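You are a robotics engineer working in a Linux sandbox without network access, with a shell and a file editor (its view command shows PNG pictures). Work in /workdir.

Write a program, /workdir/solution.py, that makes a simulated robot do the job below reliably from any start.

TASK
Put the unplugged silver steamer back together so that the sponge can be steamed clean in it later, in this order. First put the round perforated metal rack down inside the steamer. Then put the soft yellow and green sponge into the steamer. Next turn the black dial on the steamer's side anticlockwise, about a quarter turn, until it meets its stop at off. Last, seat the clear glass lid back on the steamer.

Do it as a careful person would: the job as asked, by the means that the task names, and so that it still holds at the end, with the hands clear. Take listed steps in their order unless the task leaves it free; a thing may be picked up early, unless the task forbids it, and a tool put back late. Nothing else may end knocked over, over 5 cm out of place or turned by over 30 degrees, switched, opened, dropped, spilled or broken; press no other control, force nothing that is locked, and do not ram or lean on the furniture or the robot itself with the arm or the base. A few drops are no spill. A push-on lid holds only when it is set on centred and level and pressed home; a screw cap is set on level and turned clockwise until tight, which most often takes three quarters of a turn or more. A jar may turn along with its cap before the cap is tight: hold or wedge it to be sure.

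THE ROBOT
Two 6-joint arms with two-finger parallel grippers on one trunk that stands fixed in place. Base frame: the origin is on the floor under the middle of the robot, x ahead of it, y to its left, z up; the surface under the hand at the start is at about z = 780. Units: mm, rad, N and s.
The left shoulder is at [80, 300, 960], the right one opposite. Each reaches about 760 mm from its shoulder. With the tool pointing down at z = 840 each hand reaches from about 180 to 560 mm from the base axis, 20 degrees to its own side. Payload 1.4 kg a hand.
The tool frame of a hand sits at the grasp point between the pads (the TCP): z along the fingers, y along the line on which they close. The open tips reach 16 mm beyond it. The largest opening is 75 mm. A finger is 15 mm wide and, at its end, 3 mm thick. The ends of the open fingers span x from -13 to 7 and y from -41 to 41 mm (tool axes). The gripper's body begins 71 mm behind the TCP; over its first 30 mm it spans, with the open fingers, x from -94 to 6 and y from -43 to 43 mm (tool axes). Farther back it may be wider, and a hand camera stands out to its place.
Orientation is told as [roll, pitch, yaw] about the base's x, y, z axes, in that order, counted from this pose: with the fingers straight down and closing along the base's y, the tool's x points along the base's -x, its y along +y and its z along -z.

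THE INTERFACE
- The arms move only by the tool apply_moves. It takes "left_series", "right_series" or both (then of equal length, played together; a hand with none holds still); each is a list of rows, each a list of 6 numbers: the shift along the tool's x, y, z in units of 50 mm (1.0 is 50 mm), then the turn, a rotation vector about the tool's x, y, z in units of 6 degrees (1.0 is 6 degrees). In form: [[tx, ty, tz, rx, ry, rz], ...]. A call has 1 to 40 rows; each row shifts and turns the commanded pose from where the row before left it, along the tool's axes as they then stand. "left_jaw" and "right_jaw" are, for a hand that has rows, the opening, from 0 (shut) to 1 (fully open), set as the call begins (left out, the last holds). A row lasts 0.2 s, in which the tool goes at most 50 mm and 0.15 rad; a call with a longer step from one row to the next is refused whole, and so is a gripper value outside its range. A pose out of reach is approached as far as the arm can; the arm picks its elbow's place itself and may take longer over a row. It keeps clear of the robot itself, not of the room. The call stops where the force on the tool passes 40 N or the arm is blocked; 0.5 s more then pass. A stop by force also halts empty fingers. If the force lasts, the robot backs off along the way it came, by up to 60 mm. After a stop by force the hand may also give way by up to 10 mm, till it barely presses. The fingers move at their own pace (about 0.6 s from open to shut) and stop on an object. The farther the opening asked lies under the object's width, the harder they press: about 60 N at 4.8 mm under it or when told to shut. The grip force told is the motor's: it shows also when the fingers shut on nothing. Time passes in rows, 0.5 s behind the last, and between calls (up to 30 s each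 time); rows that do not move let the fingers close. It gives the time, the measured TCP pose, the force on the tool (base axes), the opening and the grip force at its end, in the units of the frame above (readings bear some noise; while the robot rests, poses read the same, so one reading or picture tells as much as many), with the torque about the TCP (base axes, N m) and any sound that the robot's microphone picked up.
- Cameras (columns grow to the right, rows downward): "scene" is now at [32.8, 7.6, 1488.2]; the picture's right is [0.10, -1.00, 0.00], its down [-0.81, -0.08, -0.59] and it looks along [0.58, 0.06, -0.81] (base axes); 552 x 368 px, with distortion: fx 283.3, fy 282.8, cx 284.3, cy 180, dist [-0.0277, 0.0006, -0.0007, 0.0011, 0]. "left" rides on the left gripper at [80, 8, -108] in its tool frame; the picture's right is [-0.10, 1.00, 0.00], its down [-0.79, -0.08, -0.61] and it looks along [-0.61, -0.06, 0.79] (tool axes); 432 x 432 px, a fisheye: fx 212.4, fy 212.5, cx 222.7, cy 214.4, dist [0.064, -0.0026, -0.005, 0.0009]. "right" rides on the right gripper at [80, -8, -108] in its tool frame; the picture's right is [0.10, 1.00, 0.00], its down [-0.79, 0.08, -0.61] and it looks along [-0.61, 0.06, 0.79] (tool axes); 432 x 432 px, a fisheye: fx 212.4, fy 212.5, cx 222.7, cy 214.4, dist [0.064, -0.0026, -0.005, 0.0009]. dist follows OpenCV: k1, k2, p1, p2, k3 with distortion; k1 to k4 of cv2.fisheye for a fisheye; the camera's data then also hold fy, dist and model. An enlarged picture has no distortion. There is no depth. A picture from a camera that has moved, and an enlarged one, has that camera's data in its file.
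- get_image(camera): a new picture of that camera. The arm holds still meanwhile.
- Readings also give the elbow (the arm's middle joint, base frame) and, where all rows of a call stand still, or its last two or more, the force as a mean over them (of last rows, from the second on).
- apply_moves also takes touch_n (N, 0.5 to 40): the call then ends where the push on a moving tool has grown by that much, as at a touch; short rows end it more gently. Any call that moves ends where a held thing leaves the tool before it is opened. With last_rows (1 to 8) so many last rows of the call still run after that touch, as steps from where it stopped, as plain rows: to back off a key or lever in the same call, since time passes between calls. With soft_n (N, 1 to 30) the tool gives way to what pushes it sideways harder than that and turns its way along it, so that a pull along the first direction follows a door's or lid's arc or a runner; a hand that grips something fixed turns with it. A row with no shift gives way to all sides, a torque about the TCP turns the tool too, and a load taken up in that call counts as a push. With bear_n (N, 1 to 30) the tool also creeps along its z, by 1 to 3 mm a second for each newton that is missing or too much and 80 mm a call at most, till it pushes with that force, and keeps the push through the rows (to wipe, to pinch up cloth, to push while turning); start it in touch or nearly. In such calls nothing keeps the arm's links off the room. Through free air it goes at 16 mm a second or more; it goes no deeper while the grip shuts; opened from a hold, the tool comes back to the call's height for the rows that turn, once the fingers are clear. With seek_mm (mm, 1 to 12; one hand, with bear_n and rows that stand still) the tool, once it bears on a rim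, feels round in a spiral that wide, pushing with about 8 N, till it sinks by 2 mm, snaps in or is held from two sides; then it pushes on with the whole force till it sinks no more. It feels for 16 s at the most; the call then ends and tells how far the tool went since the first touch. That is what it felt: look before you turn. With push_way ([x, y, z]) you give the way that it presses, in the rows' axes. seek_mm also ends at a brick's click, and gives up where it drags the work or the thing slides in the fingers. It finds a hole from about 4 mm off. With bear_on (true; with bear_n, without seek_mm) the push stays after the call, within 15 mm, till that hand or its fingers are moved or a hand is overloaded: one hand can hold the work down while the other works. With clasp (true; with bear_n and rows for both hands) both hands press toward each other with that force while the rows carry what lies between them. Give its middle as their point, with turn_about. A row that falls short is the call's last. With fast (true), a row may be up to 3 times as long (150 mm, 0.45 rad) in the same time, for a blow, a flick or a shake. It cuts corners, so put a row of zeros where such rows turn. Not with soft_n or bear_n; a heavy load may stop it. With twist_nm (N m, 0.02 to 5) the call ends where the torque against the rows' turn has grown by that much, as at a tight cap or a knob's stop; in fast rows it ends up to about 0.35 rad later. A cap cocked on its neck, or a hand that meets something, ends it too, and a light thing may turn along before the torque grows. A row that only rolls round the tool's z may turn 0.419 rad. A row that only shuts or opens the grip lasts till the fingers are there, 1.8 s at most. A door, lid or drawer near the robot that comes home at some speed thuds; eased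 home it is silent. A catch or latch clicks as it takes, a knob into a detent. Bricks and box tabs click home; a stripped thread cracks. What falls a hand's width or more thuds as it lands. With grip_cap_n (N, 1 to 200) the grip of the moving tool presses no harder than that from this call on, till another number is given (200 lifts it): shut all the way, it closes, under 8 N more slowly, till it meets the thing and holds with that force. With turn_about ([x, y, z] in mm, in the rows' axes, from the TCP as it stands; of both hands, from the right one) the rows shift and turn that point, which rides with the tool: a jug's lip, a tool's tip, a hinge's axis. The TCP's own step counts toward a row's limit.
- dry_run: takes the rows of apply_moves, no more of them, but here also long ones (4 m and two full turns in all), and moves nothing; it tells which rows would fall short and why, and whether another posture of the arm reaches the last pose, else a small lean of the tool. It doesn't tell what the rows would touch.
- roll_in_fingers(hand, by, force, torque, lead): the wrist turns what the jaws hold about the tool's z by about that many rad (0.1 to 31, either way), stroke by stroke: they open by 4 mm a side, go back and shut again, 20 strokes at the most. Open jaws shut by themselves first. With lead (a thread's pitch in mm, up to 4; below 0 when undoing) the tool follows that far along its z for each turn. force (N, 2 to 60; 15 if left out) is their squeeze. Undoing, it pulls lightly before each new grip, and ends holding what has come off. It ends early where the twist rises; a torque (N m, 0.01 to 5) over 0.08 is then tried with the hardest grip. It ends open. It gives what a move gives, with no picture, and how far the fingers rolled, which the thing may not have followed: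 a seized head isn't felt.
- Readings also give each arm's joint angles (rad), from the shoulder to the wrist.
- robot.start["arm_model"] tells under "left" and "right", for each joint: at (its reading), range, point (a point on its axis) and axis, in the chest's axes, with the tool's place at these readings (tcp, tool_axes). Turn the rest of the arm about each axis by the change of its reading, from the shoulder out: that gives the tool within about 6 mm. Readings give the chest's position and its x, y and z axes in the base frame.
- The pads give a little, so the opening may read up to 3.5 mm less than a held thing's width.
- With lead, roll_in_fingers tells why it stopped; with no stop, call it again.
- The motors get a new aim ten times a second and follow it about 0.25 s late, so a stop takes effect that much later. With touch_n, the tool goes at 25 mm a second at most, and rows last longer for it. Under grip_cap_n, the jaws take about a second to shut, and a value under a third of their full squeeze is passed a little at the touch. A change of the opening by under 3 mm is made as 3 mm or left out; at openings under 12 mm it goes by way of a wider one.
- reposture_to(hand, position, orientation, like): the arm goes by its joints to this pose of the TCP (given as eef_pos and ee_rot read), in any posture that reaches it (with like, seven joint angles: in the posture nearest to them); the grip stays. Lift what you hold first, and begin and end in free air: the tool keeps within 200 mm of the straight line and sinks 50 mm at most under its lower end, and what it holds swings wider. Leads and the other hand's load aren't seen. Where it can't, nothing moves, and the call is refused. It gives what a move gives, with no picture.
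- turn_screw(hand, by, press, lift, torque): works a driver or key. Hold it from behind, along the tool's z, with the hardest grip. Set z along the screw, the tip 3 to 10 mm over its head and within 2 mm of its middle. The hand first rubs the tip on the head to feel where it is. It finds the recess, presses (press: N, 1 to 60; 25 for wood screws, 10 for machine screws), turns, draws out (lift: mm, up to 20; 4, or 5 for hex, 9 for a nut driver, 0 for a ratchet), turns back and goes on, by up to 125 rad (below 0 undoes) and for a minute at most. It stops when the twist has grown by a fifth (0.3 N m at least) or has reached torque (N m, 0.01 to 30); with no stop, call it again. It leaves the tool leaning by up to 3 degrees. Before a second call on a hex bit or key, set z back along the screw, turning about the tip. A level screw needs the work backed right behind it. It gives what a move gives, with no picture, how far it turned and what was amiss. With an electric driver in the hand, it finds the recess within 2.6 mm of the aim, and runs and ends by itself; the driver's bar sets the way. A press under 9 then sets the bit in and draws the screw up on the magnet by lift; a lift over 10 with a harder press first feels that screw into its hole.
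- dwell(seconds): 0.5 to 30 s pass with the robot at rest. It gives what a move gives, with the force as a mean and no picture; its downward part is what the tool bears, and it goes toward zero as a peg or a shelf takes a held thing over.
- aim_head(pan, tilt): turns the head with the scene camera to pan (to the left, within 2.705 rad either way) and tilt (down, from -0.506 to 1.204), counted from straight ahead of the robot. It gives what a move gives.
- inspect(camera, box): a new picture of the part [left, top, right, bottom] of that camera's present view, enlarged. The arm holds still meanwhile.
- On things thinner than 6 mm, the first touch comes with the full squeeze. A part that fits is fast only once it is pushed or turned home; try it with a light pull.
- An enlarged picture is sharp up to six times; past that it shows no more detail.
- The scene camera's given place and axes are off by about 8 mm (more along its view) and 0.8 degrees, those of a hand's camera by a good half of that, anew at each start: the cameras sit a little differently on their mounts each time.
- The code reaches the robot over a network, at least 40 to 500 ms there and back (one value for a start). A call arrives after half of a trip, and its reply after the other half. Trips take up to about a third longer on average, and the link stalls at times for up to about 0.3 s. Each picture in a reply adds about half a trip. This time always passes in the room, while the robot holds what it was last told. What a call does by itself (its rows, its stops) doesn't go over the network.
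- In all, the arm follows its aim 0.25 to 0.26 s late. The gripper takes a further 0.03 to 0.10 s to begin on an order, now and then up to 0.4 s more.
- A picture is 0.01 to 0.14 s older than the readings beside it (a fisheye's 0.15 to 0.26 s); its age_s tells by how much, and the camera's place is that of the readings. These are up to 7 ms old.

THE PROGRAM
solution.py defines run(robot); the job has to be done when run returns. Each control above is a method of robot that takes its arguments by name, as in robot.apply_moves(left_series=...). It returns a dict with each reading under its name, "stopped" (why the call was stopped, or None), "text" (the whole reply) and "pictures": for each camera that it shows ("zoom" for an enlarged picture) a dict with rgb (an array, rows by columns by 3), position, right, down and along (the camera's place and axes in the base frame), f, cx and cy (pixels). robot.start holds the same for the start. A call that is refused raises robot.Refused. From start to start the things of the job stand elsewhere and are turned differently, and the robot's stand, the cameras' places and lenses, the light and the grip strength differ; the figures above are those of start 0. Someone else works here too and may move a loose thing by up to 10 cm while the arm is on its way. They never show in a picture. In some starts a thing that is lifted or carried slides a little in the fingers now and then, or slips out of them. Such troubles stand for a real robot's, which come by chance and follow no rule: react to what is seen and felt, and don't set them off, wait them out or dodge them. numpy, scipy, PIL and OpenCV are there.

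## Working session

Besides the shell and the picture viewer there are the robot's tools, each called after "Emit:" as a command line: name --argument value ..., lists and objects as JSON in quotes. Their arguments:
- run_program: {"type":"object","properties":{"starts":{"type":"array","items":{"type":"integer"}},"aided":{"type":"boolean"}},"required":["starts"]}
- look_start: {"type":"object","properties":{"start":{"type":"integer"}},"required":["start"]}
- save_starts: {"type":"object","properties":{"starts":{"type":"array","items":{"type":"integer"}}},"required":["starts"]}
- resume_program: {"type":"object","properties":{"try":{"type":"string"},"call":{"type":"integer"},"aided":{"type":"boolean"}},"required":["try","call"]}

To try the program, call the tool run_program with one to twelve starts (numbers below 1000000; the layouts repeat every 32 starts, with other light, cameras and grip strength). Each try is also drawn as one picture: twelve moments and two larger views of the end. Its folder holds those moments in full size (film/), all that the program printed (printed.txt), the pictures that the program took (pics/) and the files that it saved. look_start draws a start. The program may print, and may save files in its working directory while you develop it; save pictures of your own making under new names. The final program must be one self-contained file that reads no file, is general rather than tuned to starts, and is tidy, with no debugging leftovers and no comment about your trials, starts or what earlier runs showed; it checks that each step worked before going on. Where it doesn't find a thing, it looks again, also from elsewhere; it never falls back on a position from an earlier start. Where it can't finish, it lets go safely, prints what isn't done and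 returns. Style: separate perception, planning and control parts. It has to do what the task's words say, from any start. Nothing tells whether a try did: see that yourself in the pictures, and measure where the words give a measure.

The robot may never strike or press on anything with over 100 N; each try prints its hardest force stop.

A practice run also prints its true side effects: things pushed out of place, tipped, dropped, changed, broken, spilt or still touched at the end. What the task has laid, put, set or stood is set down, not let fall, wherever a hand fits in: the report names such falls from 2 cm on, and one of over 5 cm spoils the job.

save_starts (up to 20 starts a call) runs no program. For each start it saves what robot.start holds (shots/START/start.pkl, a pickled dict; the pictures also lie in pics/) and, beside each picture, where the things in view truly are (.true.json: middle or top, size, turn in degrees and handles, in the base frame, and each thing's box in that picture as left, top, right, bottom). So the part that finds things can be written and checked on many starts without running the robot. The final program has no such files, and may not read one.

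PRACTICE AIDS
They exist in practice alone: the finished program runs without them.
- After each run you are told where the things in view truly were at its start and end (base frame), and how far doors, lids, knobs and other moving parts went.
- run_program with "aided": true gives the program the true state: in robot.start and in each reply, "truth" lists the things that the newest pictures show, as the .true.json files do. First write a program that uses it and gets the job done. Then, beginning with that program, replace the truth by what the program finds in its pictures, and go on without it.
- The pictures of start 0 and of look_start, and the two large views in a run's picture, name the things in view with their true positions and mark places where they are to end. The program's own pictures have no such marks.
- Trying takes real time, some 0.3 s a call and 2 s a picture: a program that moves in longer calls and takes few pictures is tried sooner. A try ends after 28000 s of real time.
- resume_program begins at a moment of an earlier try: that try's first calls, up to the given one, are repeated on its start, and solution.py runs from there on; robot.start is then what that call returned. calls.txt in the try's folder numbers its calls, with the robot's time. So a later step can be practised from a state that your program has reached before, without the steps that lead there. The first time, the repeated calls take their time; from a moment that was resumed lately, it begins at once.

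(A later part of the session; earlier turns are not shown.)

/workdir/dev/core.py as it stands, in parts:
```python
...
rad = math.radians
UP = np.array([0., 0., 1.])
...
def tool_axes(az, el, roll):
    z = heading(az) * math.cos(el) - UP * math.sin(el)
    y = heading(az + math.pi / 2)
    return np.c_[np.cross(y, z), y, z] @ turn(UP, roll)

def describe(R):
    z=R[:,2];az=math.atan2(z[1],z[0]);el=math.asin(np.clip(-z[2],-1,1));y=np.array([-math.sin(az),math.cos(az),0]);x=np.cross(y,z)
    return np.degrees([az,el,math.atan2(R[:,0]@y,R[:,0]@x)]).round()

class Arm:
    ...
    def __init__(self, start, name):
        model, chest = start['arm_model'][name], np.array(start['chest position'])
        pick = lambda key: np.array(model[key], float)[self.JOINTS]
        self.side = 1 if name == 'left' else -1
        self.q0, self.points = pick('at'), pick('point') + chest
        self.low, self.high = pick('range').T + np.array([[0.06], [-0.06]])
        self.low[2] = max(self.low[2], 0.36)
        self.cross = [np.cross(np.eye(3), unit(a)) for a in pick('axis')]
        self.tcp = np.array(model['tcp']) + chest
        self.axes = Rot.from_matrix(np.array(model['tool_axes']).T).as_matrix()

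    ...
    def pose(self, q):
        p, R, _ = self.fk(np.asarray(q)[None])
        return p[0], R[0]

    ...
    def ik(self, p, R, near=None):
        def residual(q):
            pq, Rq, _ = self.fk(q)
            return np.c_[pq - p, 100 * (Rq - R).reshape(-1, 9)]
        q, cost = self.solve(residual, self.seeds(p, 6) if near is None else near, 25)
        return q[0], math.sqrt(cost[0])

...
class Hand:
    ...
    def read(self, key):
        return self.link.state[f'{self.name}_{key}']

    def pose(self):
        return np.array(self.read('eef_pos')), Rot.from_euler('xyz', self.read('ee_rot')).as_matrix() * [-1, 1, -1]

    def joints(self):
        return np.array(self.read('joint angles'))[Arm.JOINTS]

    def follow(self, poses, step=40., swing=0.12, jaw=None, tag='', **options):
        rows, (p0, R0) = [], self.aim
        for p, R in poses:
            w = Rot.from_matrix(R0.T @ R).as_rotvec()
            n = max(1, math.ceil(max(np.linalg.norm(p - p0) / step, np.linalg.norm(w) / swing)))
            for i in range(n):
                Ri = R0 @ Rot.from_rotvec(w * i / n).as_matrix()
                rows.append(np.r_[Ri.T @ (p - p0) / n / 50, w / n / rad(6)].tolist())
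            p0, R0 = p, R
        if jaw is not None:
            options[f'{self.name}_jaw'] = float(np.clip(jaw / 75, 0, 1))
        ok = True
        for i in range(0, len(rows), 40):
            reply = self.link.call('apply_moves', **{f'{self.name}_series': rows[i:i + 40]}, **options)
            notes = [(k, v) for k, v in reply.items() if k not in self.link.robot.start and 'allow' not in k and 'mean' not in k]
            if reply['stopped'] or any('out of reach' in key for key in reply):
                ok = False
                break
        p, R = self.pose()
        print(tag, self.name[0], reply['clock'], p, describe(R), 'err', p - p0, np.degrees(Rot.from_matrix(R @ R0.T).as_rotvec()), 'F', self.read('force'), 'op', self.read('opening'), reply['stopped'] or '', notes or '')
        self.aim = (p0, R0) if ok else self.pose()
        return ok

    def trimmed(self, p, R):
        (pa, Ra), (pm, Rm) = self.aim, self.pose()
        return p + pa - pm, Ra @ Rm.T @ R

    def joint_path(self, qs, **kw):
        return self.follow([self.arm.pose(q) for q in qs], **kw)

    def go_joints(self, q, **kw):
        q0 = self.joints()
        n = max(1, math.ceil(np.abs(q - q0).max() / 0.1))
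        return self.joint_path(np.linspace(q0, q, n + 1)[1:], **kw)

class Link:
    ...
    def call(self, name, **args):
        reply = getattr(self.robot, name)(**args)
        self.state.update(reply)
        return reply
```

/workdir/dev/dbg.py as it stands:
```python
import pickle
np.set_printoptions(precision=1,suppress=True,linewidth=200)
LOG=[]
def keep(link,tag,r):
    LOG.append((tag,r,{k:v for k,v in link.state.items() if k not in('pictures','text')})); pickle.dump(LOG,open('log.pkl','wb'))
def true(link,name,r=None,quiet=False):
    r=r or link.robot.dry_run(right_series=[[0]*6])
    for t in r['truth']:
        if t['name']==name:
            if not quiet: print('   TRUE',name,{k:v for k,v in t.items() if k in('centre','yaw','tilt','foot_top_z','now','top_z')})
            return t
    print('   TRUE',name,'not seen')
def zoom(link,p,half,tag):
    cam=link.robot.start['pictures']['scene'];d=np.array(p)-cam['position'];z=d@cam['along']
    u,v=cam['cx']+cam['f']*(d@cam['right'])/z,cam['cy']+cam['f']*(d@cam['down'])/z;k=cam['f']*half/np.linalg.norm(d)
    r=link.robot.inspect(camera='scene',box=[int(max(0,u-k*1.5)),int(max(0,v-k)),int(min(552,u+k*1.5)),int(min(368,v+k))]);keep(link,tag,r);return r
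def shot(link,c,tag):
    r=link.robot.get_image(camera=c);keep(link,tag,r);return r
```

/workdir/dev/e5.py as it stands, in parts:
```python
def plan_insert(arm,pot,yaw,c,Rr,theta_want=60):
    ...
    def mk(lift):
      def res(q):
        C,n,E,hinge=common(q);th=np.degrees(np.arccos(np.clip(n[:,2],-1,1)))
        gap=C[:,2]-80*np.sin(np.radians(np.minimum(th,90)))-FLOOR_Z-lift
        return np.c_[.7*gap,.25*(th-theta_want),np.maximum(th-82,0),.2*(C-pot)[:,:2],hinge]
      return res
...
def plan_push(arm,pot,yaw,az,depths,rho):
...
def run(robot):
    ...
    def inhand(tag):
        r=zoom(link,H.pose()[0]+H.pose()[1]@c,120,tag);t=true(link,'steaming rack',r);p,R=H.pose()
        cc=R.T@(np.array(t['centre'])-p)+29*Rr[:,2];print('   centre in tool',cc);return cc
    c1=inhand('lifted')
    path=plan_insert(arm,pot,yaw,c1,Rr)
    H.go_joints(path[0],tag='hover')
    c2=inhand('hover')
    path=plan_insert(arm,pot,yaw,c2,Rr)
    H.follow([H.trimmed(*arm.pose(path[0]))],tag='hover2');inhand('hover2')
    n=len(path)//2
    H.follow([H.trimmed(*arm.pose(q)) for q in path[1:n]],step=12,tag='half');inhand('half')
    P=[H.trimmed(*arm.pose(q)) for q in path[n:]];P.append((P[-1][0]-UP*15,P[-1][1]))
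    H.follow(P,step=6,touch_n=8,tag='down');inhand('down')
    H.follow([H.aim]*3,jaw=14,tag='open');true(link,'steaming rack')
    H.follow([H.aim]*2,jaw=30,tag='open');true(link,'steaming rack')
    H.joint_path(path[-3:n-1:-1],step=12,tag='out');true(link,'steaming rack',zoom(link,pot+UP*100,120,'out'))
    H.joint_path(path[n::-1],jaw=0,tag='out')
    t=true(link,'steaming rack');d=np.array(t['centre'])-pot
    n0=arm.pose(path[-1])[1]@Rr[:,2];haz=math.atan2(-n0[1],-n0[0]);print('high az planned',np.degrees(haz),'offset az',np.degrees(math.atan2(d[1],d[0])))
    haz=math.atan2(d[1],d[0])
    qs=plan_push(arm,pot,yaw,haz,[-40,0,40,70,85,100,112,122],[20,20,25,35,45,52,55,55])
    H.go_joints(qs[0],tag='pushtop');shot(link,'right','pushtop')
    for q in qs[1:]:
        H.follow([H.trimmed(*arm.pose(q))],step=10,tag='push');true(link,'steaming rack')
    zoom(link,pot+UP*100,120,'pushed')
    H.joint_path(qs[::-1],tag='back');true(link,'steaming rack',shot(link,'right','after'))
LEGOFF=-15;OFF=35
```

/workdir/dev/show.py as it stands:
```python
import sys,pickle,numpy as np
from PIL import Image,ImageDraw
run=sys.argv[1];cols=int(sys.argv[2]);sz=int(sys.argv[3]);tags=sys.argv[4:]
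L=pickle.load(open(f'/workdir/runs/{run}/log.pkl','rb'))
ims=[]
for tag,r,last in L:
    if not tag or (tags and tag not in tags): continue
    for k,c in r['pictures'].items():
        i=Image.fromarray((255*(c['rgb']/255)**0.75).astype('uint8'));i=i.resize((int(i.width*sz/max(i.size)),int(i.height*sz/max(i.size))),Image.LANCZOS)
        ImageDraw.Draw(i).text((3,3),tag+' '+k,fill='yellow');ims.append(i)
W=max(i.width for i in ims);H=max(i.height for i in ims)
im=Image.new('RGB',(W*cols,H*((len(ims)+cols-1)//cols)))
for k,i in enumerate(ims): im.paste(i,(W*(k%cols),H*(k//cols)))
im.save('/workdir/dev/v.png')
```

Emit:
run_program --starts '[4]' --aided true

```text
start 4: the program ran to its end; ended at 49 s after 43 calls; force stops 0; side effects: trivet was dropped, not set down; steaming rack was let fall 15 cm into its place; picture: runs/008_start4/film.png
truly, at the start (base frame, mm): steaming rack middle [578.0, -312.0, 810.0], turned 88.0 degrees; food steamer middle [553.0, -50.0, 900.0], turned -90.0 degrees; sponge middle [312.0, -297.0, 796.0]; food steamer heat dial middle [438.0, -50.0, 832.0], turned to 120.0 degrees (shut 210.0, open 0.0); food steamer lid middle [487.0, 233.0, 811.0], turned 69.0 degrees; net mat middle [697.0, -592.0, 782.0], its own corners [[848.0, -730.0, 783.0], [851.0, -457.0, 781.0], [562.0, -439.0, 781.0], [543.0, -727.0, 782.0]], 100% lying open
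truly, at the end (base frame, mm): steaming rack middle [552.0, -52.0, 865.0], turned 114.0 degrees; food steamer middle [553.0, -50.0, 900.0], turned -90.0 degrees; sponge middle [312.0, -297.0, 796.0]; food steamer heat dial middle [438.0, -50.0, 832.0], turned to 120.0 degrees (shut 210.0, open 0.0); food steamer lid middle [487.0, 233.0, 811.0], turned 69.0 degrees; food steamer cord middle [765.0, -23.0, 793.0]; raw flower cracker middle [809.0, 78.0, 786.0]
truly, parts that move: food steamer heat dial turns from 210 (shut) to 0 (open) degrees: 120 at the start, 120 to 120 on the way, 120 at the end
z': [771.0, 975.0]}
high az planned -109.60377136224157 offset az -117.47443162627712
  push [-0.  -0.  -0.1] [  6.  50. -18.]
  push [-0.  -0.  -0.1] [  3.  55. -22.]
  push [-0.  -0.  -0.1] [ -2.  61. -27.]
  push [-0. -0. -0.] [ -8.  65. -33.]
  push [0.7 0.2 1.8] [-13.  67. -38.]
  push [ 3.6  1.2 -2.4] [-23.  66. -50.]
  push [4.4 1.6 0.3] [-23.  69. -55.]
  push [4.3 1.7 9.2] [-21.  69. -54.]
pushtop r 35.3 [ 536.7  -66.5 1087. ] [  7.  48. -16.] err [ 2.5  2.2 15.6] [ 1.5 -2.5 -0.1] F [-1.1, 1.6, 0.8] op 0.0  
push r 37.3 [ 535.4  -68.3 1027. ] [  2.  56. -23.] err [ 2.6  2.1 10.3] [ 0.9 -1.9 -0.2] F [3.0, 2.2, 2.0] op 0.0  
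   TRUE steaming rack {'centre': [540.0, -75.0, 873.0], 'yaw': 115.0, 'tilt': 45, 'foot_top_z': [771.0, 975.0]}
push r 39.0 [535.4 -70.8 992.7] [ -1.  60. -27.] err [ 4.   3.3 10. ] [ 1. -2.  0.] F [-4.3, -2.0, -0.4] op 0.0  
   TRUE steaming rack {'centre': [540.0, -75.0, 873.0], 'yaw': 115.0, 'tilt': 45, 'foot_top_z': [771.0, 975.0]}
push r 41.0 [529.6 -80.9 961.1] [ -8.  65. -34.] err [3.1 2.6 7.6] [ 0.8 -1.5  0.2] F [-1.8, -1.1, -0.8] op 0.0  
   TRUE steaming rack {'centre': [540.0, -75.0, 873.0], 'yaw': 115.0, 'tilt': 45, 'foot_top_z': [771.0, 975.0]}
push r 42.1 [529.5 -86.9 956. ] [-11.  66. -36.] err [ 5.3  4.1 12.9] [ 1.4 -2.3  0.2] F [-4.7, -1.9, -0.8] op 0.0  
   TRUE steaming rack {'centre': [540.0, -75.0, 873.0], 'yaw': 115.0, 'tilt': 45, 'foot_top_z': [771.0, 975.0]}
push r 43.1 [529.8 -86.9 957.1] [-11.  66. -36.] err [ 8.   9.7 38.7] [ 6.7 -4.3 -0.6] F [-3.3, -1.0, 0.0] op 0.0  [('right hand out of reach, approached as far as the arm can', "row 1 (row 1: the arm can't take that pose from this posture; short by 8.0 mm and 0.035 rad)")]
   TRUE steaming rack {'centre': [540.0, -75.0, 873.0], 'yaw': 115.0, 'tilt': 45, 'foot_top_z': [771.0, 975.0]}
push r 44.7 [534.4 -89.2 926.6] [-17.  67. -48.] err [7.4 5.9 4.3] [ 1.9 -2.1 -0.2] F [0.5, 0.7, 1.4] op 0.0  
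   TRUE steaming rack {'centre': [547.0, -63.0, 870.0], 'yaw': 111.0, 'tilt': 16, 'foot_top_z': [809.0, 931.0]}
push r 45.9 [529.3 -93.1 923.2] [-20.  68. -53.] err [9.7 8.  6.3] [ 1.9 -3.2 -0.2] F [-4.4, -1.7, -1.0] op 0.0  
   TRUE steaming rack {'centre': [549.0, -58.0, 868.0], 'yaw': 112.0, 'tilt': 10, 'foot_top_z': [819.0, 918.0]}
back r 48.4 [ 536.6  -69.6 1058.2] [  5.  52. -19.] err [  2.4  -0.9 -13.2] [-0.8  1.6 -0.3] F [5.6, 2.0, 1.0] op 0.0  
   TRUE steaming rack {'centre': [552.0, -52.0, 865.0], 'yaw': 114.0, 'tilt': 0, 'foot_top_z': [834.0, 895.0]}
```

```bash
cd /workdir && head -42 runs/008_start4/printed.txt | cut -c1-220; python3 dev/show.py 008_start4 4 400
```

```text
   TRUE steaming rack {'centre': [578.0, -312.0, 810.0], 'yaw': 88.0, 'tilt': 0, 'foot_top_z': [779.0, 840.0]}
   TRUE food steamer {'centre': [553.0, -50.0, 900.0], 'yaw': -90.0, 'tilt': 0, 'foot_top_z': [780.0, 1020.0]}
az 30.200000000000063 leg in tool [23.  -0.  -1.5]
up r 1.0 [ 283.  -572.   961.3] [-126.   90. -126.] err [-1.3  2.4 -6. ] [ 0.6  0.6 -0.1] F [-3.1, 2.6, -4.0] op 75.0  
above r 6.1 [ 503.8 -402.4  932.8] [30.  8. 89.] err [ 1.  -2.8  3.8] [-0.8 -0.2 -0.5] F [-0.4, -1.0, 3.1] op 39.9  
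pre r 7.3 [ 503.  -401.1  836.5] [30.  8. 90.] err [ 0.2 -1.5  2.5] [-0.4  0.3 -0.3] F [-3.9, 0.1, 4.8] op 39.9  
at r 8.8 [ 548.9 -371.8  833.3] [30.  7. 90.] err [-1.2 -1.4  3.8] [-0.3 -0.3 -0.2] F [-5.1, 1.7, 3.1] op 39.9  
shut r 10.0 [ 550.7 -372.6  839.7] [30.  7. 89.] err [ 0.6 -2.2  0.6] [-0.5 -1.   0.2] F [1.2, -0.5, -2.5] op 2.3  
   TRUE steaming rack {'centre': [577.0, -314.0, 813.0], 'yaw': 88.0, 'tilt': 6, 'foot_top_z': [772.0, 854.0]}
lift r 13.2 [ 551.8 -371.  1114.2] [30.  6. 91.] err [  1.7  -0.6 -14.9] [ 0.1  1.8 -0.3] F [3.5, -1.7, -3.4] op 2.3  
   TRUE steaming rack {'centre': [589.0, -313.0, 1086.0], 'yaw': 82.0, 'tilt': 6, 'foot_top_z': [1045.0, 1127.0]}
   centre in tool [31.3  7.3 64. ]
release cost 9.903386103003898 [[-0.7  0.6 15.1]] 72.32014554659294 high az -110.41367994081871 [19. 63. 43.]
top cost 9.614940817330966 [-7. 31. 23.]
hover r 17.8 [ 506.2  -63.2 1181.8] [-7. 33. 22.] err [-2.6  0.5 -8.4] [-0.4  1.7  0.4] F [-6.1, -5.3, -7.4] op 2.3  
   TRUE steaming rack {'centre': [539.0, -75.0, 1114.0], 'yaw': 64.0, 'tilt': 69, 'foot_top_z': [1025.0, 1202.0]}
   centre in tool [33.1  7.3 65.2]
release cost 8.900250588524152 [[-0.7  0.3 14.8]] 71.65552381402307 high az -109.60377136224157 [19. 62. 42.]
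top cost 9.084984773691595 [-6. 31. 23.]
hover2 r 19.2 [ 509.9  -63.1 1186.5] [-6. 31. 22.] err [ -1.3   3.3 -13.5] [-1.1  2.1  0.4] F [3.5, 4.3, 2.4] op 2.3  
   TRUE steaming rack {'centre': [544.0, -73.0, 1119.0], 'yaw': 61.0, 'tilt': 69, 'foot_top_z': [1029.0, 1209.0]}
   centre in tool [34.2  8.4 65. ]
half r 22.1 [ 524.6  -80.  1110.7] [ 5. 47. 31.] err [-5.8 -1.9 -2.6] [-0.5  1.2 -0.1] F [2.2, 2.2, 2.7] op 2.3  
   TRUE steaming rack {'centre': [541.0, -80.0, 1034.0], 'yaw': 104.0, 'tilt': 68, 'foot_top_z': [932.0, 1136.0]}
   centre in tool [33.8  7.2 67.3]
down r 23.4 [ 523.4  -80.3 1097.6] [ 4. 49. 29.] err [-31.5  -2.1 128.5] [ -5.  -13.1  -5.1] F [-1.4, -1.5, -3.2] op 2.3 stopped in row 2 (right hand): the force on the tool changed by as much as was asked; the commanded
   TRUE steaming rack {'centre': [538.0, -83.0, 1020.0], 'yaw': 108.0, 'tilt': 69, 'foot_top_z': [917.0, 1123.0]}
   centre in tool [33.   6.2 68.1]
open r 25.1 [ 525.   -79.6 1099.8] [ 4. 48. 30.] err [1.6 0.7 2.2] [ 0.4 -0.6  0.2] F [-0.1, -0.7, -2.7] op 14.5  [('heard', 'thud')]
   TRUE steaming rack {'centre': [540.0, -75.0, 873.0], 'yaw': 115.0, 'tilt': 45, 'foot_top_z': [771.0, 975.0]}
open r 26.4 [ 526.   -79.1 1100.7] [ 4. 48. 30.] err [2.6 1.2 3.1] [ 0.6 -0.9  0. ] F [3.5, 1.8, 1.3] op 30.4  
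   TRUE steaming rack {'centre': [540.0, -75.0, 873.0], 'yaw': 115.0, 'tilt': 45, 'foot_top_z': [771.0, 975.0]}
out r 29.8 [ 538.3  -75.4 1082.6] [ 7. 50. 33.] err [5.4 0.8 2.1] [ 0.6 -0.9 -0.1] F [5.8, 1.8, 1.2] op 30.4  
   TRUE steaming rack {'centre': [540.0, -75.0, 873.0], 'yaw': 115.0, 'tilt': 45, 'foot_top_z': [771.0, 975.0]}
out r 32.2 [ 510.   -67.4 1196.5] [-5. 30. 24.] err [ 1.4 -1.6  4.8] [ 0.9 -1.2 -0.2] F [-3.1, -3.6, -4.8] op 0.0  
   TRUE steaming rack {'centre': [540.0, -75.0, 873.0], 'yaw': 115.0, 'tilt': 45, 'foot_top_z': [771.0, 975.0]}
high az planned -109.60377136224157 offset az -117.47443162627712
  push [-0.  -0.  -0.1] [  6.  50. -18.]
  push [-0.  -0.  -0.1] [  3.  55. -22.]
  push [-0.  -0.  -0.1] [ -2.  61. -27.]
  push [-0. -0. -0.] [ -8.  65. -33.]
  push [0.7 0.2 1.8] [-13.  67. -38.]
```

View /workdir/dev/v.png

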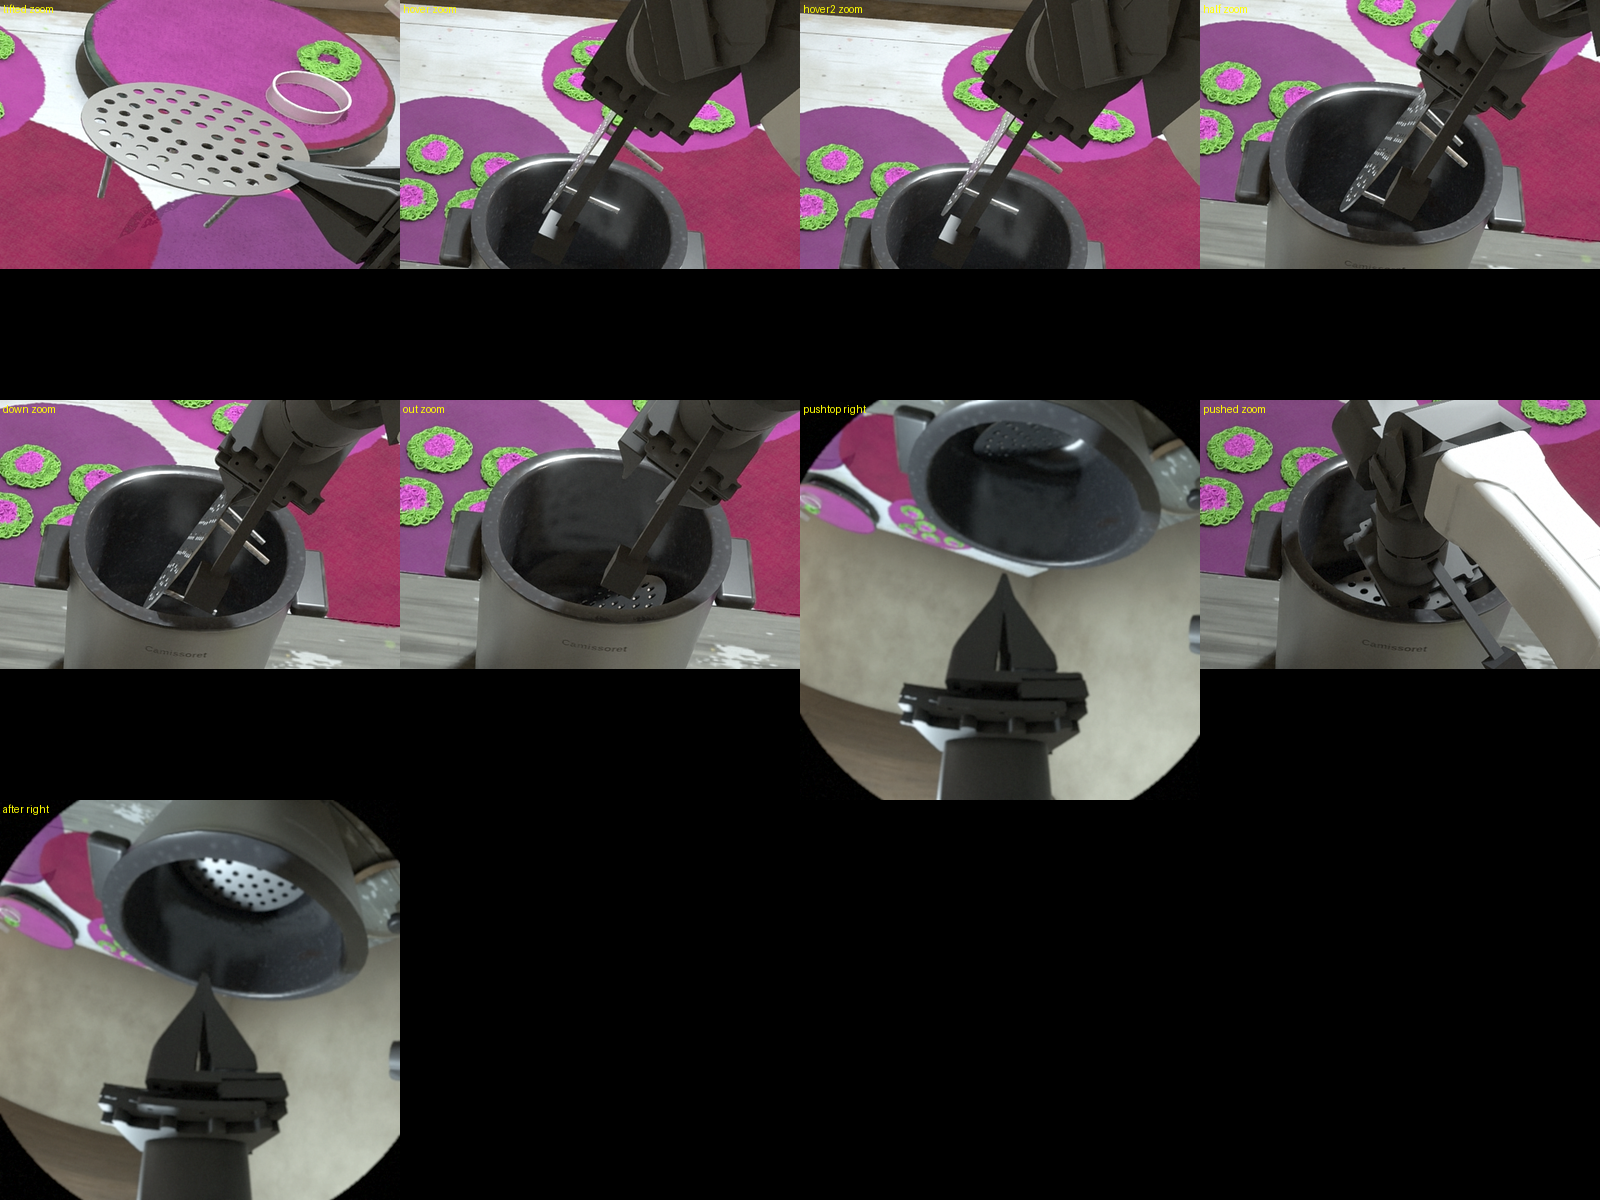

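```bash
cd /workdir/dev && python3 - <<'E'
s=open('core.py').read()
s=s.replace("self.low[2] = max(self.low[2], 0.36)","self.low[2] = max(self.low[2], 0.5)").replace("np.array([[0.06], [-0.06]])","np.array([[0.08], [-0.08]])")
s=s.replace("""        print(tag, self.name[0], reply['clock'], p, describe(R), 'err', p - p0, np.degrees(Rot.from_matrix(R @ R0.T).as_rotvec()), 'F',""","""        lo,hi=self.arm.low,self.arm.high;self.arm.low,self.arm.high=lo-.4,hi+.2
        qe=np.degrees(self.arm.ik(p,R,self.joints())[0]-self.arm.ik(p0,R0,self.joints())[0]);self.arm.low,self.arm.high=lo,hi
        print(tag, self.name[0], reply['clock'], p, describe(R), 'err', p - p0, 'q',np.degrees(self.joints()).round().astype(int),'qe',qe, 'F',""")
open('core.py','w').write(s)
s=open('e5.py').read()
s=s.replace("c=66*","c=60*").replace("LEGOFF=-15","LEGOFF=-8")
s=s.replace("return np.c_[.7*gap,.25*(th-theta_want),","return np.c_[.7*gap,.25*(th-theta_want),12*(n[:,0]+.55),")
a=s.index("    H.follow([H.trimmed(*arm.pose(path[0]))],tag='hover2')");b=s.index("    H.follow([H.aim]*3,jaw=14")
s=s[:a]+"""    H.joint_path(path[:2],step=12,tag='d0');inhand('d0')
    for k in range(2,len(path),3):
        H.follow([H.trimmed(*arm.pose(q)) for q in path[k:k+3]],step=10,tag='d');inhand('d%d'%k)
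    n=len(path)//2
    for k in range(2):
        H.follow([(H.aim[0]-UP*7,H.aim[1])],step=5,tag='down');inhand('down')
"""+s[b:]
a=s.index("    qs=plan_push(");b=s.index("    zoom(link,pot+UP*100,120,'pushed')")
s=s[:a]+"""    H.go_joints(arm.ik(np.array([400,-350,1050]),tool_axes(0,1,0))[0])
    zoom(link,pot+UP*100,120,'leaning')
    H=Hand(link,'left');arm=H.arm
    qs=plan_push(arm,pot,yaw,haz,[-40,0,40,70,80,88,95,102,110],[20,20,35,55,62,62,62,62,62])
    H.follow([(H.aim[0]+UP*150,tool_axes(0,1,0))],jaw=0)
    H.go_joints(qs[0],tag='pushtop');shot(link,'left','pushtop')
    for k in range(3,len(qs)):
        H.joint_path(qs[1:3],step=15,tag='in')
        H.follow([H.trimmed(*arm.pose(q)) for q in qs[3:k+1]],step=10,tag='push');true(link,'steaming rack',shot(link,'scene',''))
        H.joint_path(qs[:k][::-1],step=15,tag='back');true(link,'steaming rack',shot(link,'scene',''))
        link.call('dwell',seconds=5)
        if true(link,'steaming rack',shot(link,'scene',''))['tilt']<3: break
"""+s[b:]
s=s.replace("    H.joint_path(qs[::-1],tag='back');true(link,'steaming rack',shot(link,'right','after'))\n","")
open('e5.py','w').write(s)
E
cat core.py dbg.py e5.py > ../solution.py
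```

```text
(no output)
```

Emit:
run_program --starts '[4]' --aided true

```text
start 4: the program ran to its end; ended at 132 s after 80 calls; force stops 0; side effects: none; picture: runs/009_start4/film.png
truly, at the start (base frame, mm): steaming rack middle [578.0, -312.0, 810.0], turned 88.0 degrees; food steamer middle [553.0, -50.0, 900.0], turned -90.0 degrees; sponge middle [312.0, -297.0, 796.0]; food steamer heat dial middle [438.0, -50.0, 832.0], turned to 120.0 degrees (shut 210.0, open 0.0); food steamer lid middle [487.0, 233.0, 811.0], turned 69.0 degrees; net mat middle [697.0, -592.0, 782.0], its own corners [[848.0, -730.0, 783.0], [851.0, -457.0, 781.0], [562.0, -439.0, 781.0], [543.0, -727.0, 782.0]], 100% lying open
truly, at the end (base frame, mm): steaming rack middle [554.0, -55.0, 867.0], turned 136.0 degrees; food steamer middle [553.0, -50.0, 900.0], turned -90.0 degrees; sponge middle [312.0, -297.0, 796.0]; food steamer heat dial middle [438.0, -50.0, 832.0], turned to 120.0 degrees (shut 210.0, open 0.0); food steamer lid middle [487.0, 233.0, 811.0], turned 69.0 degrees; food steamer plug middle [721.0, -130.0, 801.0], turned 89.0 degrees; food steamer cord middle [765.0, -23.0, 793.0]; raw flower cracker middle [809.0, 78.0, 786.0]
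truly, parts that move: food steamer heat dial turns from 210 (shut) to 0 (open) degrees: 120 at the start, 120 to 120 on the way, 120 at the end
'tilt': 45, 'foot_top_z': [771.0, 975.0]}
in l 89.8 [552.9 -77.6 999.7] [-24.  54. -88.] err [-0.   3.   7.1] q [35 55 29 60 96 97] qe [-0.3 -0.9  0.2  0.2 -0.3 -0.3] F [3.1, -1.4, 2.5] op 0.0  
push l 92.5 [ 558.5 -111.2  937.3] [ -39.   56. -110.] err [-2.1 -2.9  6.9] q [ 35  63  29  54  88 106] qe [ 0.2 -1.8  2.5 -1.7 -0.3 -0.1] F [-12.1, 7.9, -1.5] op 0.0  
   TRUE steaming rack {'centre': [555.0, -65.0, 870.0], 'yaw': 142.0, 'tilt': 17, 'foot_top_z': [808.0, 933.0]}
back l 95.9 [ 546.6  -68.5 1057.4] [-25.  49. -89.] err [ -1.7  -3.2 -13.6] q [35 49 29 61 96 97] qe [ 0.3  1.1  0.3  0.3 -0.1 -0. ] F [-0.1, 0.2, -0.8] op 0.0  
   TRUE steaming rack {'centre': [555.0, -65.0, 870.0], 'yaw': 142.0, 'tilt': 17, 'foot_top_z': [808.0, 933.0]}
   TRUE steaming rack {'centre': [555.0, -65.0, 870.0], 'yaw': 142.0, 'tilt': 17, 'foot_top_z': [808.0, 933.0]}
in l 103.9 [551.4 -78.7 997.6] [-24.  54. -88.] err [-1.5  1.9  5. ] q [35 55 30 60 97 97] qe [-0.1 -1.2  1.2 -0.2 -0.  -0.2] F [-9.9, 8.1, -3.6] op 0.0  
push l 106.6 [ 561.6 -109.2  933.3] [ -39.   57. -109.] err [-0.6 -1.9  7.7] q [ 35  65  27  56  88 106] qe [ 0.2 -1.1  0.8 -0.7  0.1 -0.3] F [4.3, -3.2, 0.7] op 0.0  
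   TRUE steaming rack {'centre': [556.0, -61.0, 869.0], 'yaw': 141.0, 'tilt': 14, 'foot_top_z': [813.0, 926.0]}
back l 110.6 [ 546.   -68.2 1063.7] [-25.  48. -90.] err [-2.3 -2.9 -7.3] q [35 48 31 60 96 97] qe [ 0.3 -0.6  2.5 -1.3 -0.   0. ] F [10.8, -7.5, 5.4] op 0.0  
   TRUE steaming rack {'centre': [555.0, -61.0, 869.0], 'yaw': 141.0, 'tilt': 13, 'foot_top_z': [815.0, 924.0]}
   TRUE steaming rack {'centre': [555.0, -61.0, 869.0], 'yaw': 141.0, 'tilt': 13, 'foot_top_z': [815.0, 924.0]}
in l 118.5 [552.9 -77.8 997. ] [-24.  54. -88.] err [-0.   2.8  4.4] q [35 55 30 60 97 97] qe [-0.2 -0.9  0.7 -0.1 -0.  -0.2] F [2.1, -1.1, 1.1] op 0.0  
push l 121.6 [ 558.7 -109.8  925.7] [ -39.   58. -110.] err [-2.1 -1.6  7.4] q [ 35  65  27  56  88 106] qe [ 0.2 -1.   0.6 -0.1 -0.1 -0.3] F [4.3, -3.4, 1.8] op 0.0  
   TRUE steaming rack {'centre': [555.0, -57.0, 867.0], 'yaw': 138.0, 'tilt': 7, 'foot_top_z': [823.0, 911.0]}
back l 125.7 [ 546.7  -66.7 1060.4] [-25.  49. -90.] err [ -1.6  -1.4 -10.6] q [35 48 30 61 96 97] qe [ 0.1  0.   1.7 -0.6 -0.3 -0.1] F [-1.4, -0.5, -1.7] op 0.0  
   TRUE steaming rack {'centre': [554.0, -55.0, 867.0], 'yaw': 136.0, 'tilt': 5, 'foot_top_z': [826.0, 907.0]}
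   TRUE steaming rack {'centre': [554.0, -55.0, 867.0], 'yaw': 136.0, 'tilt': 5, 'foot_top_z': [826.0, 907.0]}
```

```bash
cd /workdir && cat runs/009_start4/printed.txt | sed "s/'foot_top_z.*//; s/steaming rack//" | cut -c1-200 | head -70
```

```text
   TRUE  {'centre': [578.0, -312.0, 810.0], 'yaw': 88.0, 'tilt': 0, 
   TRUE food steamer {'centre': [553.0, -50.0, 900.0], 'yaw': -90.0, 'tilt': 0, 
az 37.20000000000003 leg in tool [26.4 -0.  -7.8]
up r 1.0 [ 283.  -572.   961.3] [-126.   90. -126.] err [-1.3  2.4 -6. ] q [-45  24  79  76  91 -45] qe [ 0.1  0.2  1.2 -0.6  0.   0.2] F [-3.1, 2.6, -4.0] op 75.0  
above r 5.7 [ 517.2 -405.3  933.3] [37.  8. 89.] err [ 1.4 -2.9  4.3] q [-34  38 112 -36  21  67] qe [-0.2 -0.8 -0.6  1.8  0.4 -1.2] F [1.7, -2.5, 0.1] op 39.9  
pre r 7.0 [ 515.4 -404.3  835.7] [37.  9. 90.] err [-0.4 -1.9  1.7] q [-34  55 111 -50  21  67] qe [-0.2 -0.9  0.1  2.   0.3 -1.2] F [-4.0, 0.7, 3.8] op 39.9  
at r 8.6 [ 558.4 -368.7  832.9] [38.  7. 90.] err [-1.7 -1.5  2.6] q [-27  59 104 -57  26  74] qe [-0.3 -0.5  0.2  0.5 -0.5 -0.4] F [-2.3, 0.4, 0.9] op 39.9  
shut r 9.9 [ 560.6 -369.6  839.9] [37.  7. 89.] err [ 0.5 -2.4  0. ] q [-27  58 105 -56  27  74] qe [-0.3  0.5 -0.4 -1.  -0.3  0.2] F [1.2, -0.6, -1.6] op 2.5  
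   TRUE  {'centre': [577.0, -314.0, 813.0], 'yaw': 88.0, 'tilt': 6, 
lift r 13.3 [ 562.6 -368.8 1115.7] [37.  6. 91.] err [  2.5  -1.6 -14.2] q [-27  24  92 -12  27  79] qe [ 0.   0.8  1.   0.2  0.8 -0.4] F [1.2, -0.9, -1.3] op 2.5  
   TRUE  {'centre': [578.0, -313.0, 1089.0], 'yaw': 88.0, 'tilt': 6, 
   centre in tool [35.1  6.4 48.2]
release cost 19.494681070745248 [[-5.2  9.9 15.2]] 74.8927810600888 high az -59.64652269039992 [53. 55. 27.]
top cost 1.0642102813315182 [40. 30. 18.]
hover r 17.5 [ 538.8  -71.2 1176.6] [40. 32. 19.] err [  0.1  -1.8 -10.2] q [20 34 29 61 73  7] qe [-0.3  0.9 -0.4  1.5 -0.2  0. ] F [-6.5, -2.6, -6.2] op 2.5  
   TRUE  {'centre': [565.0, -65.0, 1119.0], 'yaw': 99.0, 'tilt': 73, 
   centre in tool [30.1  6.1 51.1]
release cost 21.077728590502932 [[-4.4  9.2 15.8]] 76.09897990811561 high az -60.09347688320229 [52. 56. 26.]
top cost 1.0296929017500411 [39. 31. 16.]
d0 r 19.3 [ 536.2  -71.6 1159.4] [40. 36. 18.] err [-0.9 -2.2 -7.5] q [20 35 29 63 74  6] qe [-0.2  0.4  0.2  1.1  0.2  0.3] F [-6.2, -1.8, -6.8] op 2.5  
   TRUE  {'centre': [561.0, -69.0, 1100.0], 'yaw': 108.0, 'tilt': 75, 
   centre in tool [30.1  4.8 51.6]
d r 21.4 [ 542.6  -67.8 1112.8] [42. 42. 18.] err [-2.6 -4.1 -4.3] q [21 39 31 64 74  3] qe [-0.2 -0.8  1.7  0.2  0.5  0.2] F [-10.1, -3.2, -8.2] op 2.5  
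   TRUE  {'centre': [562.0, -68.0, 1050.0], 'yaw': 132.0, 'tilt': 76, 
   centre in tool [31.5  4.8 52.4]
d r 23.8 [ 551.8  -63.1 1053.6] [46. 49. 21.] err [-1.6 -4.4 -2. ] q [21 47 28 67 73  1] qe [-0.2 -0.7  1.3  0.1  0.6  0.1] F [-11.3, -4.8, -7.2] op 2.5  
   TRUE  {'centre': [565.0, -68.0, 988.0], 'yaw': 156.0, 'tilt': 76, 
   centre in tool [32.   3.  52.9]
d r 26.3 [556.8 -58.6 990. ] [51. 55. 25.] err [-1.3 -3.4 -3.8] q [21 54 27 67 73  0] qe [-0.2  0.6 -0.8  1.2  0.3  0.1] F [-9.8, -4.2, -4.0] op 2.5  
   TRUE  {'centre': [563.0, -67.0, 923.0], 'yaw': 170.0, 'tilt': 75, 
   centre in tool [32.6  2.6 53.3]
d r 27.6 [558.3 -57.6 974.3] [52. 56. 26.] err [-1.2 -2.5 -1.4] q [21 54 30 66 73 -1] qe [-0.2  0.   0.1  0.5  0.1  0.2] F [6.4, 2.4, 2.3] op 2.5  
   TRUE  {'centre': [564.0, -67.0, 907.0], 'yaw': 172.0, 'tilt': 75, 
   centre in tool [32.5  2.  53.5]
down r 28.9 [559.6 -57.  971.9] [51. 55. 25.] err [ 0.1 -1.9  3.2] q [21 53 34 63 73 -1] qe [-0.2 -0.  -0.6  0.6 -0.1  0.2] F [-1.7, -1.2, 0.9] op 2.5  
   TRUE  {'centre': [566.0, -65.0, 905.0], 'yaw': 171.0, 'tilt': 75, 
   centre in tool [32.   2.9 53.6]
down r 30.1 [559.7 -56.5 971.5] [51. 54. 25.] err [ 0.2 -1.4  9.8] q [21 51 37 60 73 -1] qe [-0.2 -0.5 -1.   0.8 -0.3  0.1] F [3.0, 0.1, 4.2] op 2.5  
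   TRUE  {'centre': [567.0, -64.0, 905.0], 'yaw': 170.0, 'tilt': 75, 
   centre in tool [31.6  2.9 53.4]
open r 31.8 [559.3 -56.5 970.9] [51. 55. 25.] err [-0.2 -1.4  9.2] q [21 51 37 60 73 -1] qe [-0.2 -0.8 -0.5  0.5 -0.1  0.1] F [2.6, 0.6, 3.8] op 14.5  
   TRUE  {'centre': [568.0, -67.0, 903.0], 'yaw': 165.0, 'tilt': 73, 
open r 33.2 [559.1 -56.9 965.9] [51. 55. 25.] err [-0.4 -1.8  4.2] q [21 51 38 59 74 -1] qe [-0.1 -0.8  0.6 -0.1  0.2  0.1] F [1.4, -0.6, 1.2] op 30.4  
   TRUE  {'centre': [567.0, -72.0, 900.0], 'yaw': 155.0, 'tilt': 70, 
out r 36.2 [ 548.7  -62.8 1068.4] [45. 47. 21.] err [-0.1  0.9 -2.4] q [21 45 28 67 74  2] qe [ 0.1  0.8 -1.2  0.8  0.1 -0.1] F [7.7, 2.6, 3.2] op 30.4  
   TRUE  {'centre': [559.0, -76.0, 873.0], 'yaw': 156.0, 'tilt': 45, 
out r 38.8 [ 534.6  -69.1 1181.9] [39. 32. 16.] err [-0.   1.3 -3.7] q [21 34 28 62 74  6] qe [ 0.2  0.9 -1.2  1.  -0.  -0.3] F [-6.2, -1.9, -5.9] op 0.0  
   TRUE  {'centre': [559.0, -76.0, 873.0], 'yaw': 156.0, 'tilt': 45, 
high az planned -60.09347688320229 offset az -77.0053832080835
 r 42.0 [ 401.4 -347.9 1049.2] [ 0. 58.  0.] err [ 1.4  2.1 -0.8] q [-10  -3  94  56  85  -8] qe [ 0.4  0.6 -0.5  0.3  0.1  0.3] F [1.8, 0.7, 1.1] op 0.0  
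  push [-0.   0.  -0.1] [-25.  48. -90.]
  push [ 0.  -0.  -0.1] [-24.  52. -88.]
  push [ 0.  -0.   0.4] [-24.  54. -88.]
  push [ 0.3 -1.  -0.3] [-29.  55. -94.]
  push [ 0. -0. -0.] [ -39.   56. -110.]
  push [ 0. -0. -0.] [ -39.   56. -110.]
  push [ 0. -0. -0.] [ -39.   57. -110.]
  push [ 0. -0. -0.] [ -39.   58. -110.]
  push [-0. -0. -0.] [ -39.   58. -110.]
 l 44.3 [ 397.4  299.6 1033.8] [-0. 58.  0.] err [ 0.   0.  -1.3] q [  0  -5 100  53  90   0] qe [-0.   0.4 -0.3  0.4 -0.1 -0.1] F [5.5, 0.8, 4.5] op 0.0  
pushtop l 48.3 [ 547.9  -63.5 1074.3] [-25.  47. -89.] err [-0.4  1.8  3.3] q [34 48 29 61 96 96] qe [-0.2 -0.3 -0.1  0.1 -0.1 -0.6] F [-6.7, 5.4, -3.6] op 0.0  
in l 50.4 [553.4 -78.5 995.7] [-24.  54. -88.] err [0.5 2.1 3.1] q [35 55 30 60 97 97] qe [-0.2 -0.8  1.  -0.5 -0.1 -0.1] F [-9.4, 8.7, -3.9] op 0.0  
push l 52.1 [ 558.  -100.1  964.8] [-29.  54. -94.] err [0.3 2.3 6. ] q [ 36  60  28  56  94 100] qe [-0.1 -1.5  1.9 -0.9  0.3 -0.3] F [2.4, -1.7, 0.7] op 0.0  
   TRUE  {'centre': [559.0, -76.0, 873.0], 'yaw': 156.0, 'tilt': 45, 
back l 54.7 [ 547.1  -68.8 1059.8] [-25.  49. -89.] err [ -1.2  -3.5 -11.2] q [35 49 29 61 96 97] qe [ 0.3  0.7  0.8 -0.3 -0.1 -0.2] F [5.7, -3.1, -1.2] op 0.0  
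   TRUE  {'centre': [559.0, -76.0, 873.0], 'yaw': 156.0, 'tilt': 45, 
   TRUE  {'centre': [559.0, -76.0, 873.0], 'yaw': 156.0, 'tilt': 45, 
in l 62.6 [551.8 -77.6 994.5] [-24.  55. -88.] err [-1.1  3.   1.9] q [35 55 31 59 97 97] qe [-0.2 -1.1  1.6 -0.4 -0.  -0.2] F [-8.7, 6.6, -3.4] op 0.0  
push l 65.0 [ 561.  -110.   955.2] [ -39.   55. -109.] err [-0.5 -1.9  4.7] q [ 35  63  25  57  88 106] qe [ 0.2  0.6 -2.1  1.1  0.2 -0.2] F [-8.4, 5.0, -0.3] op 0.0  
   TRUE  {'centre': [557.0, -73.0, 873.0], 'yaw': 151.0, 'tilt': 32, 
```

```bash
cd /workdir/dev
cat > e6.py <<'E'
def run(robot):
    link=Link(robot);H=Hand(link,'right');arm=H.arm
    d=true(link,'food steamer heat dial',robot.start);c=np.array(d['centre']);out=np.array(d['axis']);az=math.atan2(-out[1],-out[0])
    zoom(link,c,40,'dial')
    p,R0=H.pose();H.follow([(p+UP*80,R0)],tag='up')
    for tag,a,el,roll,dist in(('front',0,35,0,60),('side',25,15,90,45),('side2',-20,15,90,50)):
        R=tool_axes(az+rad(a),rad(el),rad(roll));q,e=arm.ik(c-R[:,2]*dist,R);print(e)
        if e>2: continue
        H.go_joints(q,tag=tag,jaw=40);shot(link,'right',tag)
        keep(link,tag+'z',robot.inspect(camera='right',box=[130,90,330,290]))
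    H.follow([(H.aim[0]+[-60,-60,100],H.aim[1])])
    H=Hand(link,'left');arm=H.arm
    l=np.array(true(link,'food steamer lid',robot.start)['handles'][0])
    R=tool_axes(0,rad(40),0)
    H.follow([(H.aim[0]+UP*60,H.aim[1]),(l-R[:,2]*70,R)],tag='pre',jaw=60);shot(link,'left','lid');keep(link,'lidz',robot.inspect(camera='left',box=[130,70,330,270]))
    H.follow([H.trimmed(l,R)],step=15,tag='at');shot(link,'left','lidat');zoom(link,l,50,'lidat')
    H.follow([H.aim]*3,jaw=0,tag='shut')
    H.follow([(l+UP*200,R)],step=20,tag='lift');true(link,'food steamer lid',shot(link,'left','lifted'))
    H.follow([(l+UP*330+[30,-30,0],tool_axes(0,rad(10),0))],step=20,tag='lift');true(link,'food steamer lid',zoom(link,H.pose()[0],110,'up'))
    H.follow([(H.aim[0],tool_axes(0,rad(-10),0))],step=20,tag='lift');true(link,'food steamer lid',zoom(link,H.pose()[0],110,'edge'))
E
cat core.py dbg.py e6.py > ../solution.py
```

```text
(no output)
```

Emit:
run_program --starts '[22]' --aided true

```text
start 22: the program ran to its end; ended at 28 s after 22 calls; force stops 0; side effects: steamer lid is still touched; picture: runs/010_start22/film.png
truly, at the start (base frame, mm): steaming rack middle [604.0, -294.0, 810.0], turned -98.0 degrees; food steamer middle [549.0, -9.0, 900.0], turned -15.0 degrees; sponge middle [336.0, -316.0, 796.0]; food steamer heat dial middle [520.0, -121.0, 832.0], turned to 120.0 degrees (shut 210.0, open 0.0); food steamer lid middle [442.0, 296.0, 811.0], turned 120.0 degrees; food steamer cord middle [737.0, 61.0, 792.0]; net mat middle [747.0, -542.0, 782.0], its own corners [[898.0, -680.0, 783.0], [901.0, -407.0, 781.0], [612.0, -389.0, 781.0], [593.0, -677.0, 782.0]], 100% lying open
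truly, at the end (base frame, mm): steaming rack middle [596.0, -266.0, 818.0], turned -81.0 degrees; food steamer middle [549.0, -9.0, 900.0], turned -15.0 degrees; sponge middle [336.0, -316.0, 796.0]; food steamer heat dial middle [520.0, -121.0, 832.0], turned to 120.0 degrees (shut 210.0, open 0.0); food steamer lid middle [490.0, 268.0, 1091.0], turned 113.0 degrees; food steamer plug middle [770.0, -80.0, 801.0], turned 90.0 degrees; food steamer cord middle [737.0, 61.0, 792.0]
truly, parts that move: food steamer heat dial turns from 210 (shut) to 0 (open) degrees: 120 at the start, 120 to 120 on the way, 120 at the end
   TRUE food steamer heat dial {'centre': [520.0, -121.0, 832.0], 'now': 120.0}
up r 1.2 [ 395.1 -302.7  958.3] [-153.   89. -153.] err [-1.8 -0.1 -5.9] q [ 0 25 80 77 90  0] qe [ 0.   0.5  0.8 -0.4  0.1  0. ] F [-1.5, -0.7, -3.1] op 75.0  
7.046641007801548e-14
front r 6.3 [ 509.7 -170.5  870.3] [75. 35. -0.] err [ 2.  -1.9  3.9] q [  3  33  97  26  39 -61] qe [-0.1 -0.4 -0.3  0.2  0.4  0.5] F [-3.1, -0.5, 0.5] op 40.0  
20.623342253833624
1.306369810249766e-13
side2 r 12.1 [ 493.7 -158.7  851.4] [56. 14. 89.] err [1.  2.1 6.5] q [ -3  43 124 -52  35  67] qe [ 0.3 -0.8 -0.  -0.4 -0.2 -0.3] F [-0.6, 0.5, 2.9] op 40.0  
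 r 14.0 [ 437.5 -221.6  944.3] [55. 15. 90.] err [ 4.8 -0.8 -0.6] q [-14  17 132 -21  26  55] qe [ 0.1  0.6 -1.1  0.8  0.5 -0.1] F [4.2, 0.2, -2.7] op 40.0  
   TRUE food steamer lid {'centre': [442.0, 296.0, 811.0], 'yaw': 120.0, 'tilt': 0, 'foot_top_z': [780.0, 843.0]}
pre l 16.9 [388.5 296.6 878.5] [ 0. 41.  0.] err [ 0.1  0.6 -1.5] q [  1 -10 151 -10  91   0] qe [-0.1  0.5 -0.4  0.4  0.  -0.2] F [4.2, 1.2, -0.1] op 60.0  
at l 19.0 [438.4 296.4 835.3] [-0. 40. -0.] err [-3.5  1.  -1.2] q [  1  10 145 -25  90   0] qe [-0.3 -0.4  0.5  0.3 -0.4 -0.4] F [-3.7, -0.4, 2.4] op 60.0  
shut l 21.0 [438.5 296.2 835.3] [ 0. 40. -0.] err [-3.4  0.8 -1.2] q [  1  10 145 -25  91   1] qe [-0.1 -0.4  0.4  0.4  0.1 -0.1] F [-4.4, 1.0, 1.5] op 43.2  
lift l 23.7 [ 427.5  297.7 1005. ] [ 1. 46.  0.] err [-14.5   1.7 -30. ] q [  1  -9 115  30  91   1] qe [-0.1  1.5  2.1  2.6  0.2  0. ] F [-4.5, -0.4, -9.0] op 43.4  
   TRUE food steamer lid {'centre': [427.0, 298.0, 981.0], 'yaw': 120.0, 'tilt': 5, 'foot_top_z': [937.0, 1024.0]}
lift l 26.0 [ 465.2  267.6 1117.1] [ 0. 20.  1.] err [ -6.8   1.6 -47.9] q [  7 -17 114  12  97   2] qe [-0.4  1.9  1.3  6.4 -0.6  0.3] F [1.4, 0.8, -7.5] op 43.4  
   TRUE food steamer lid {'centre': [475.0, 269.0, 1090.0], 'yaw': 118.0, 'tilt': 22, 'foot_top_z': [1010.0, 1171.0]}
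lift l 27.5 [ 472.3  266.2 1116.2] [-0. -0.  1.] err [  0.3   0.2 -48.8] q [  8 -21 136 -25  98  -1] qe [-0.1  1.3  1.   7.4 -0.1  0.1] F [2.9, -0.4, -3.5] op 43.4  
   TRUE food steamer lid {'centre': [490.0, 268.0, 1091.0], 'yaw': 113.0, 'tilt': 41, 'foot_top_z': [975.0, 1207.0]}
```

```bash
cd /workdir && python3 dev/show.py 010_start22 4 400 dial frontz sidez side2z lidz lidat lifted up edge front
```

```text
(no output)
```

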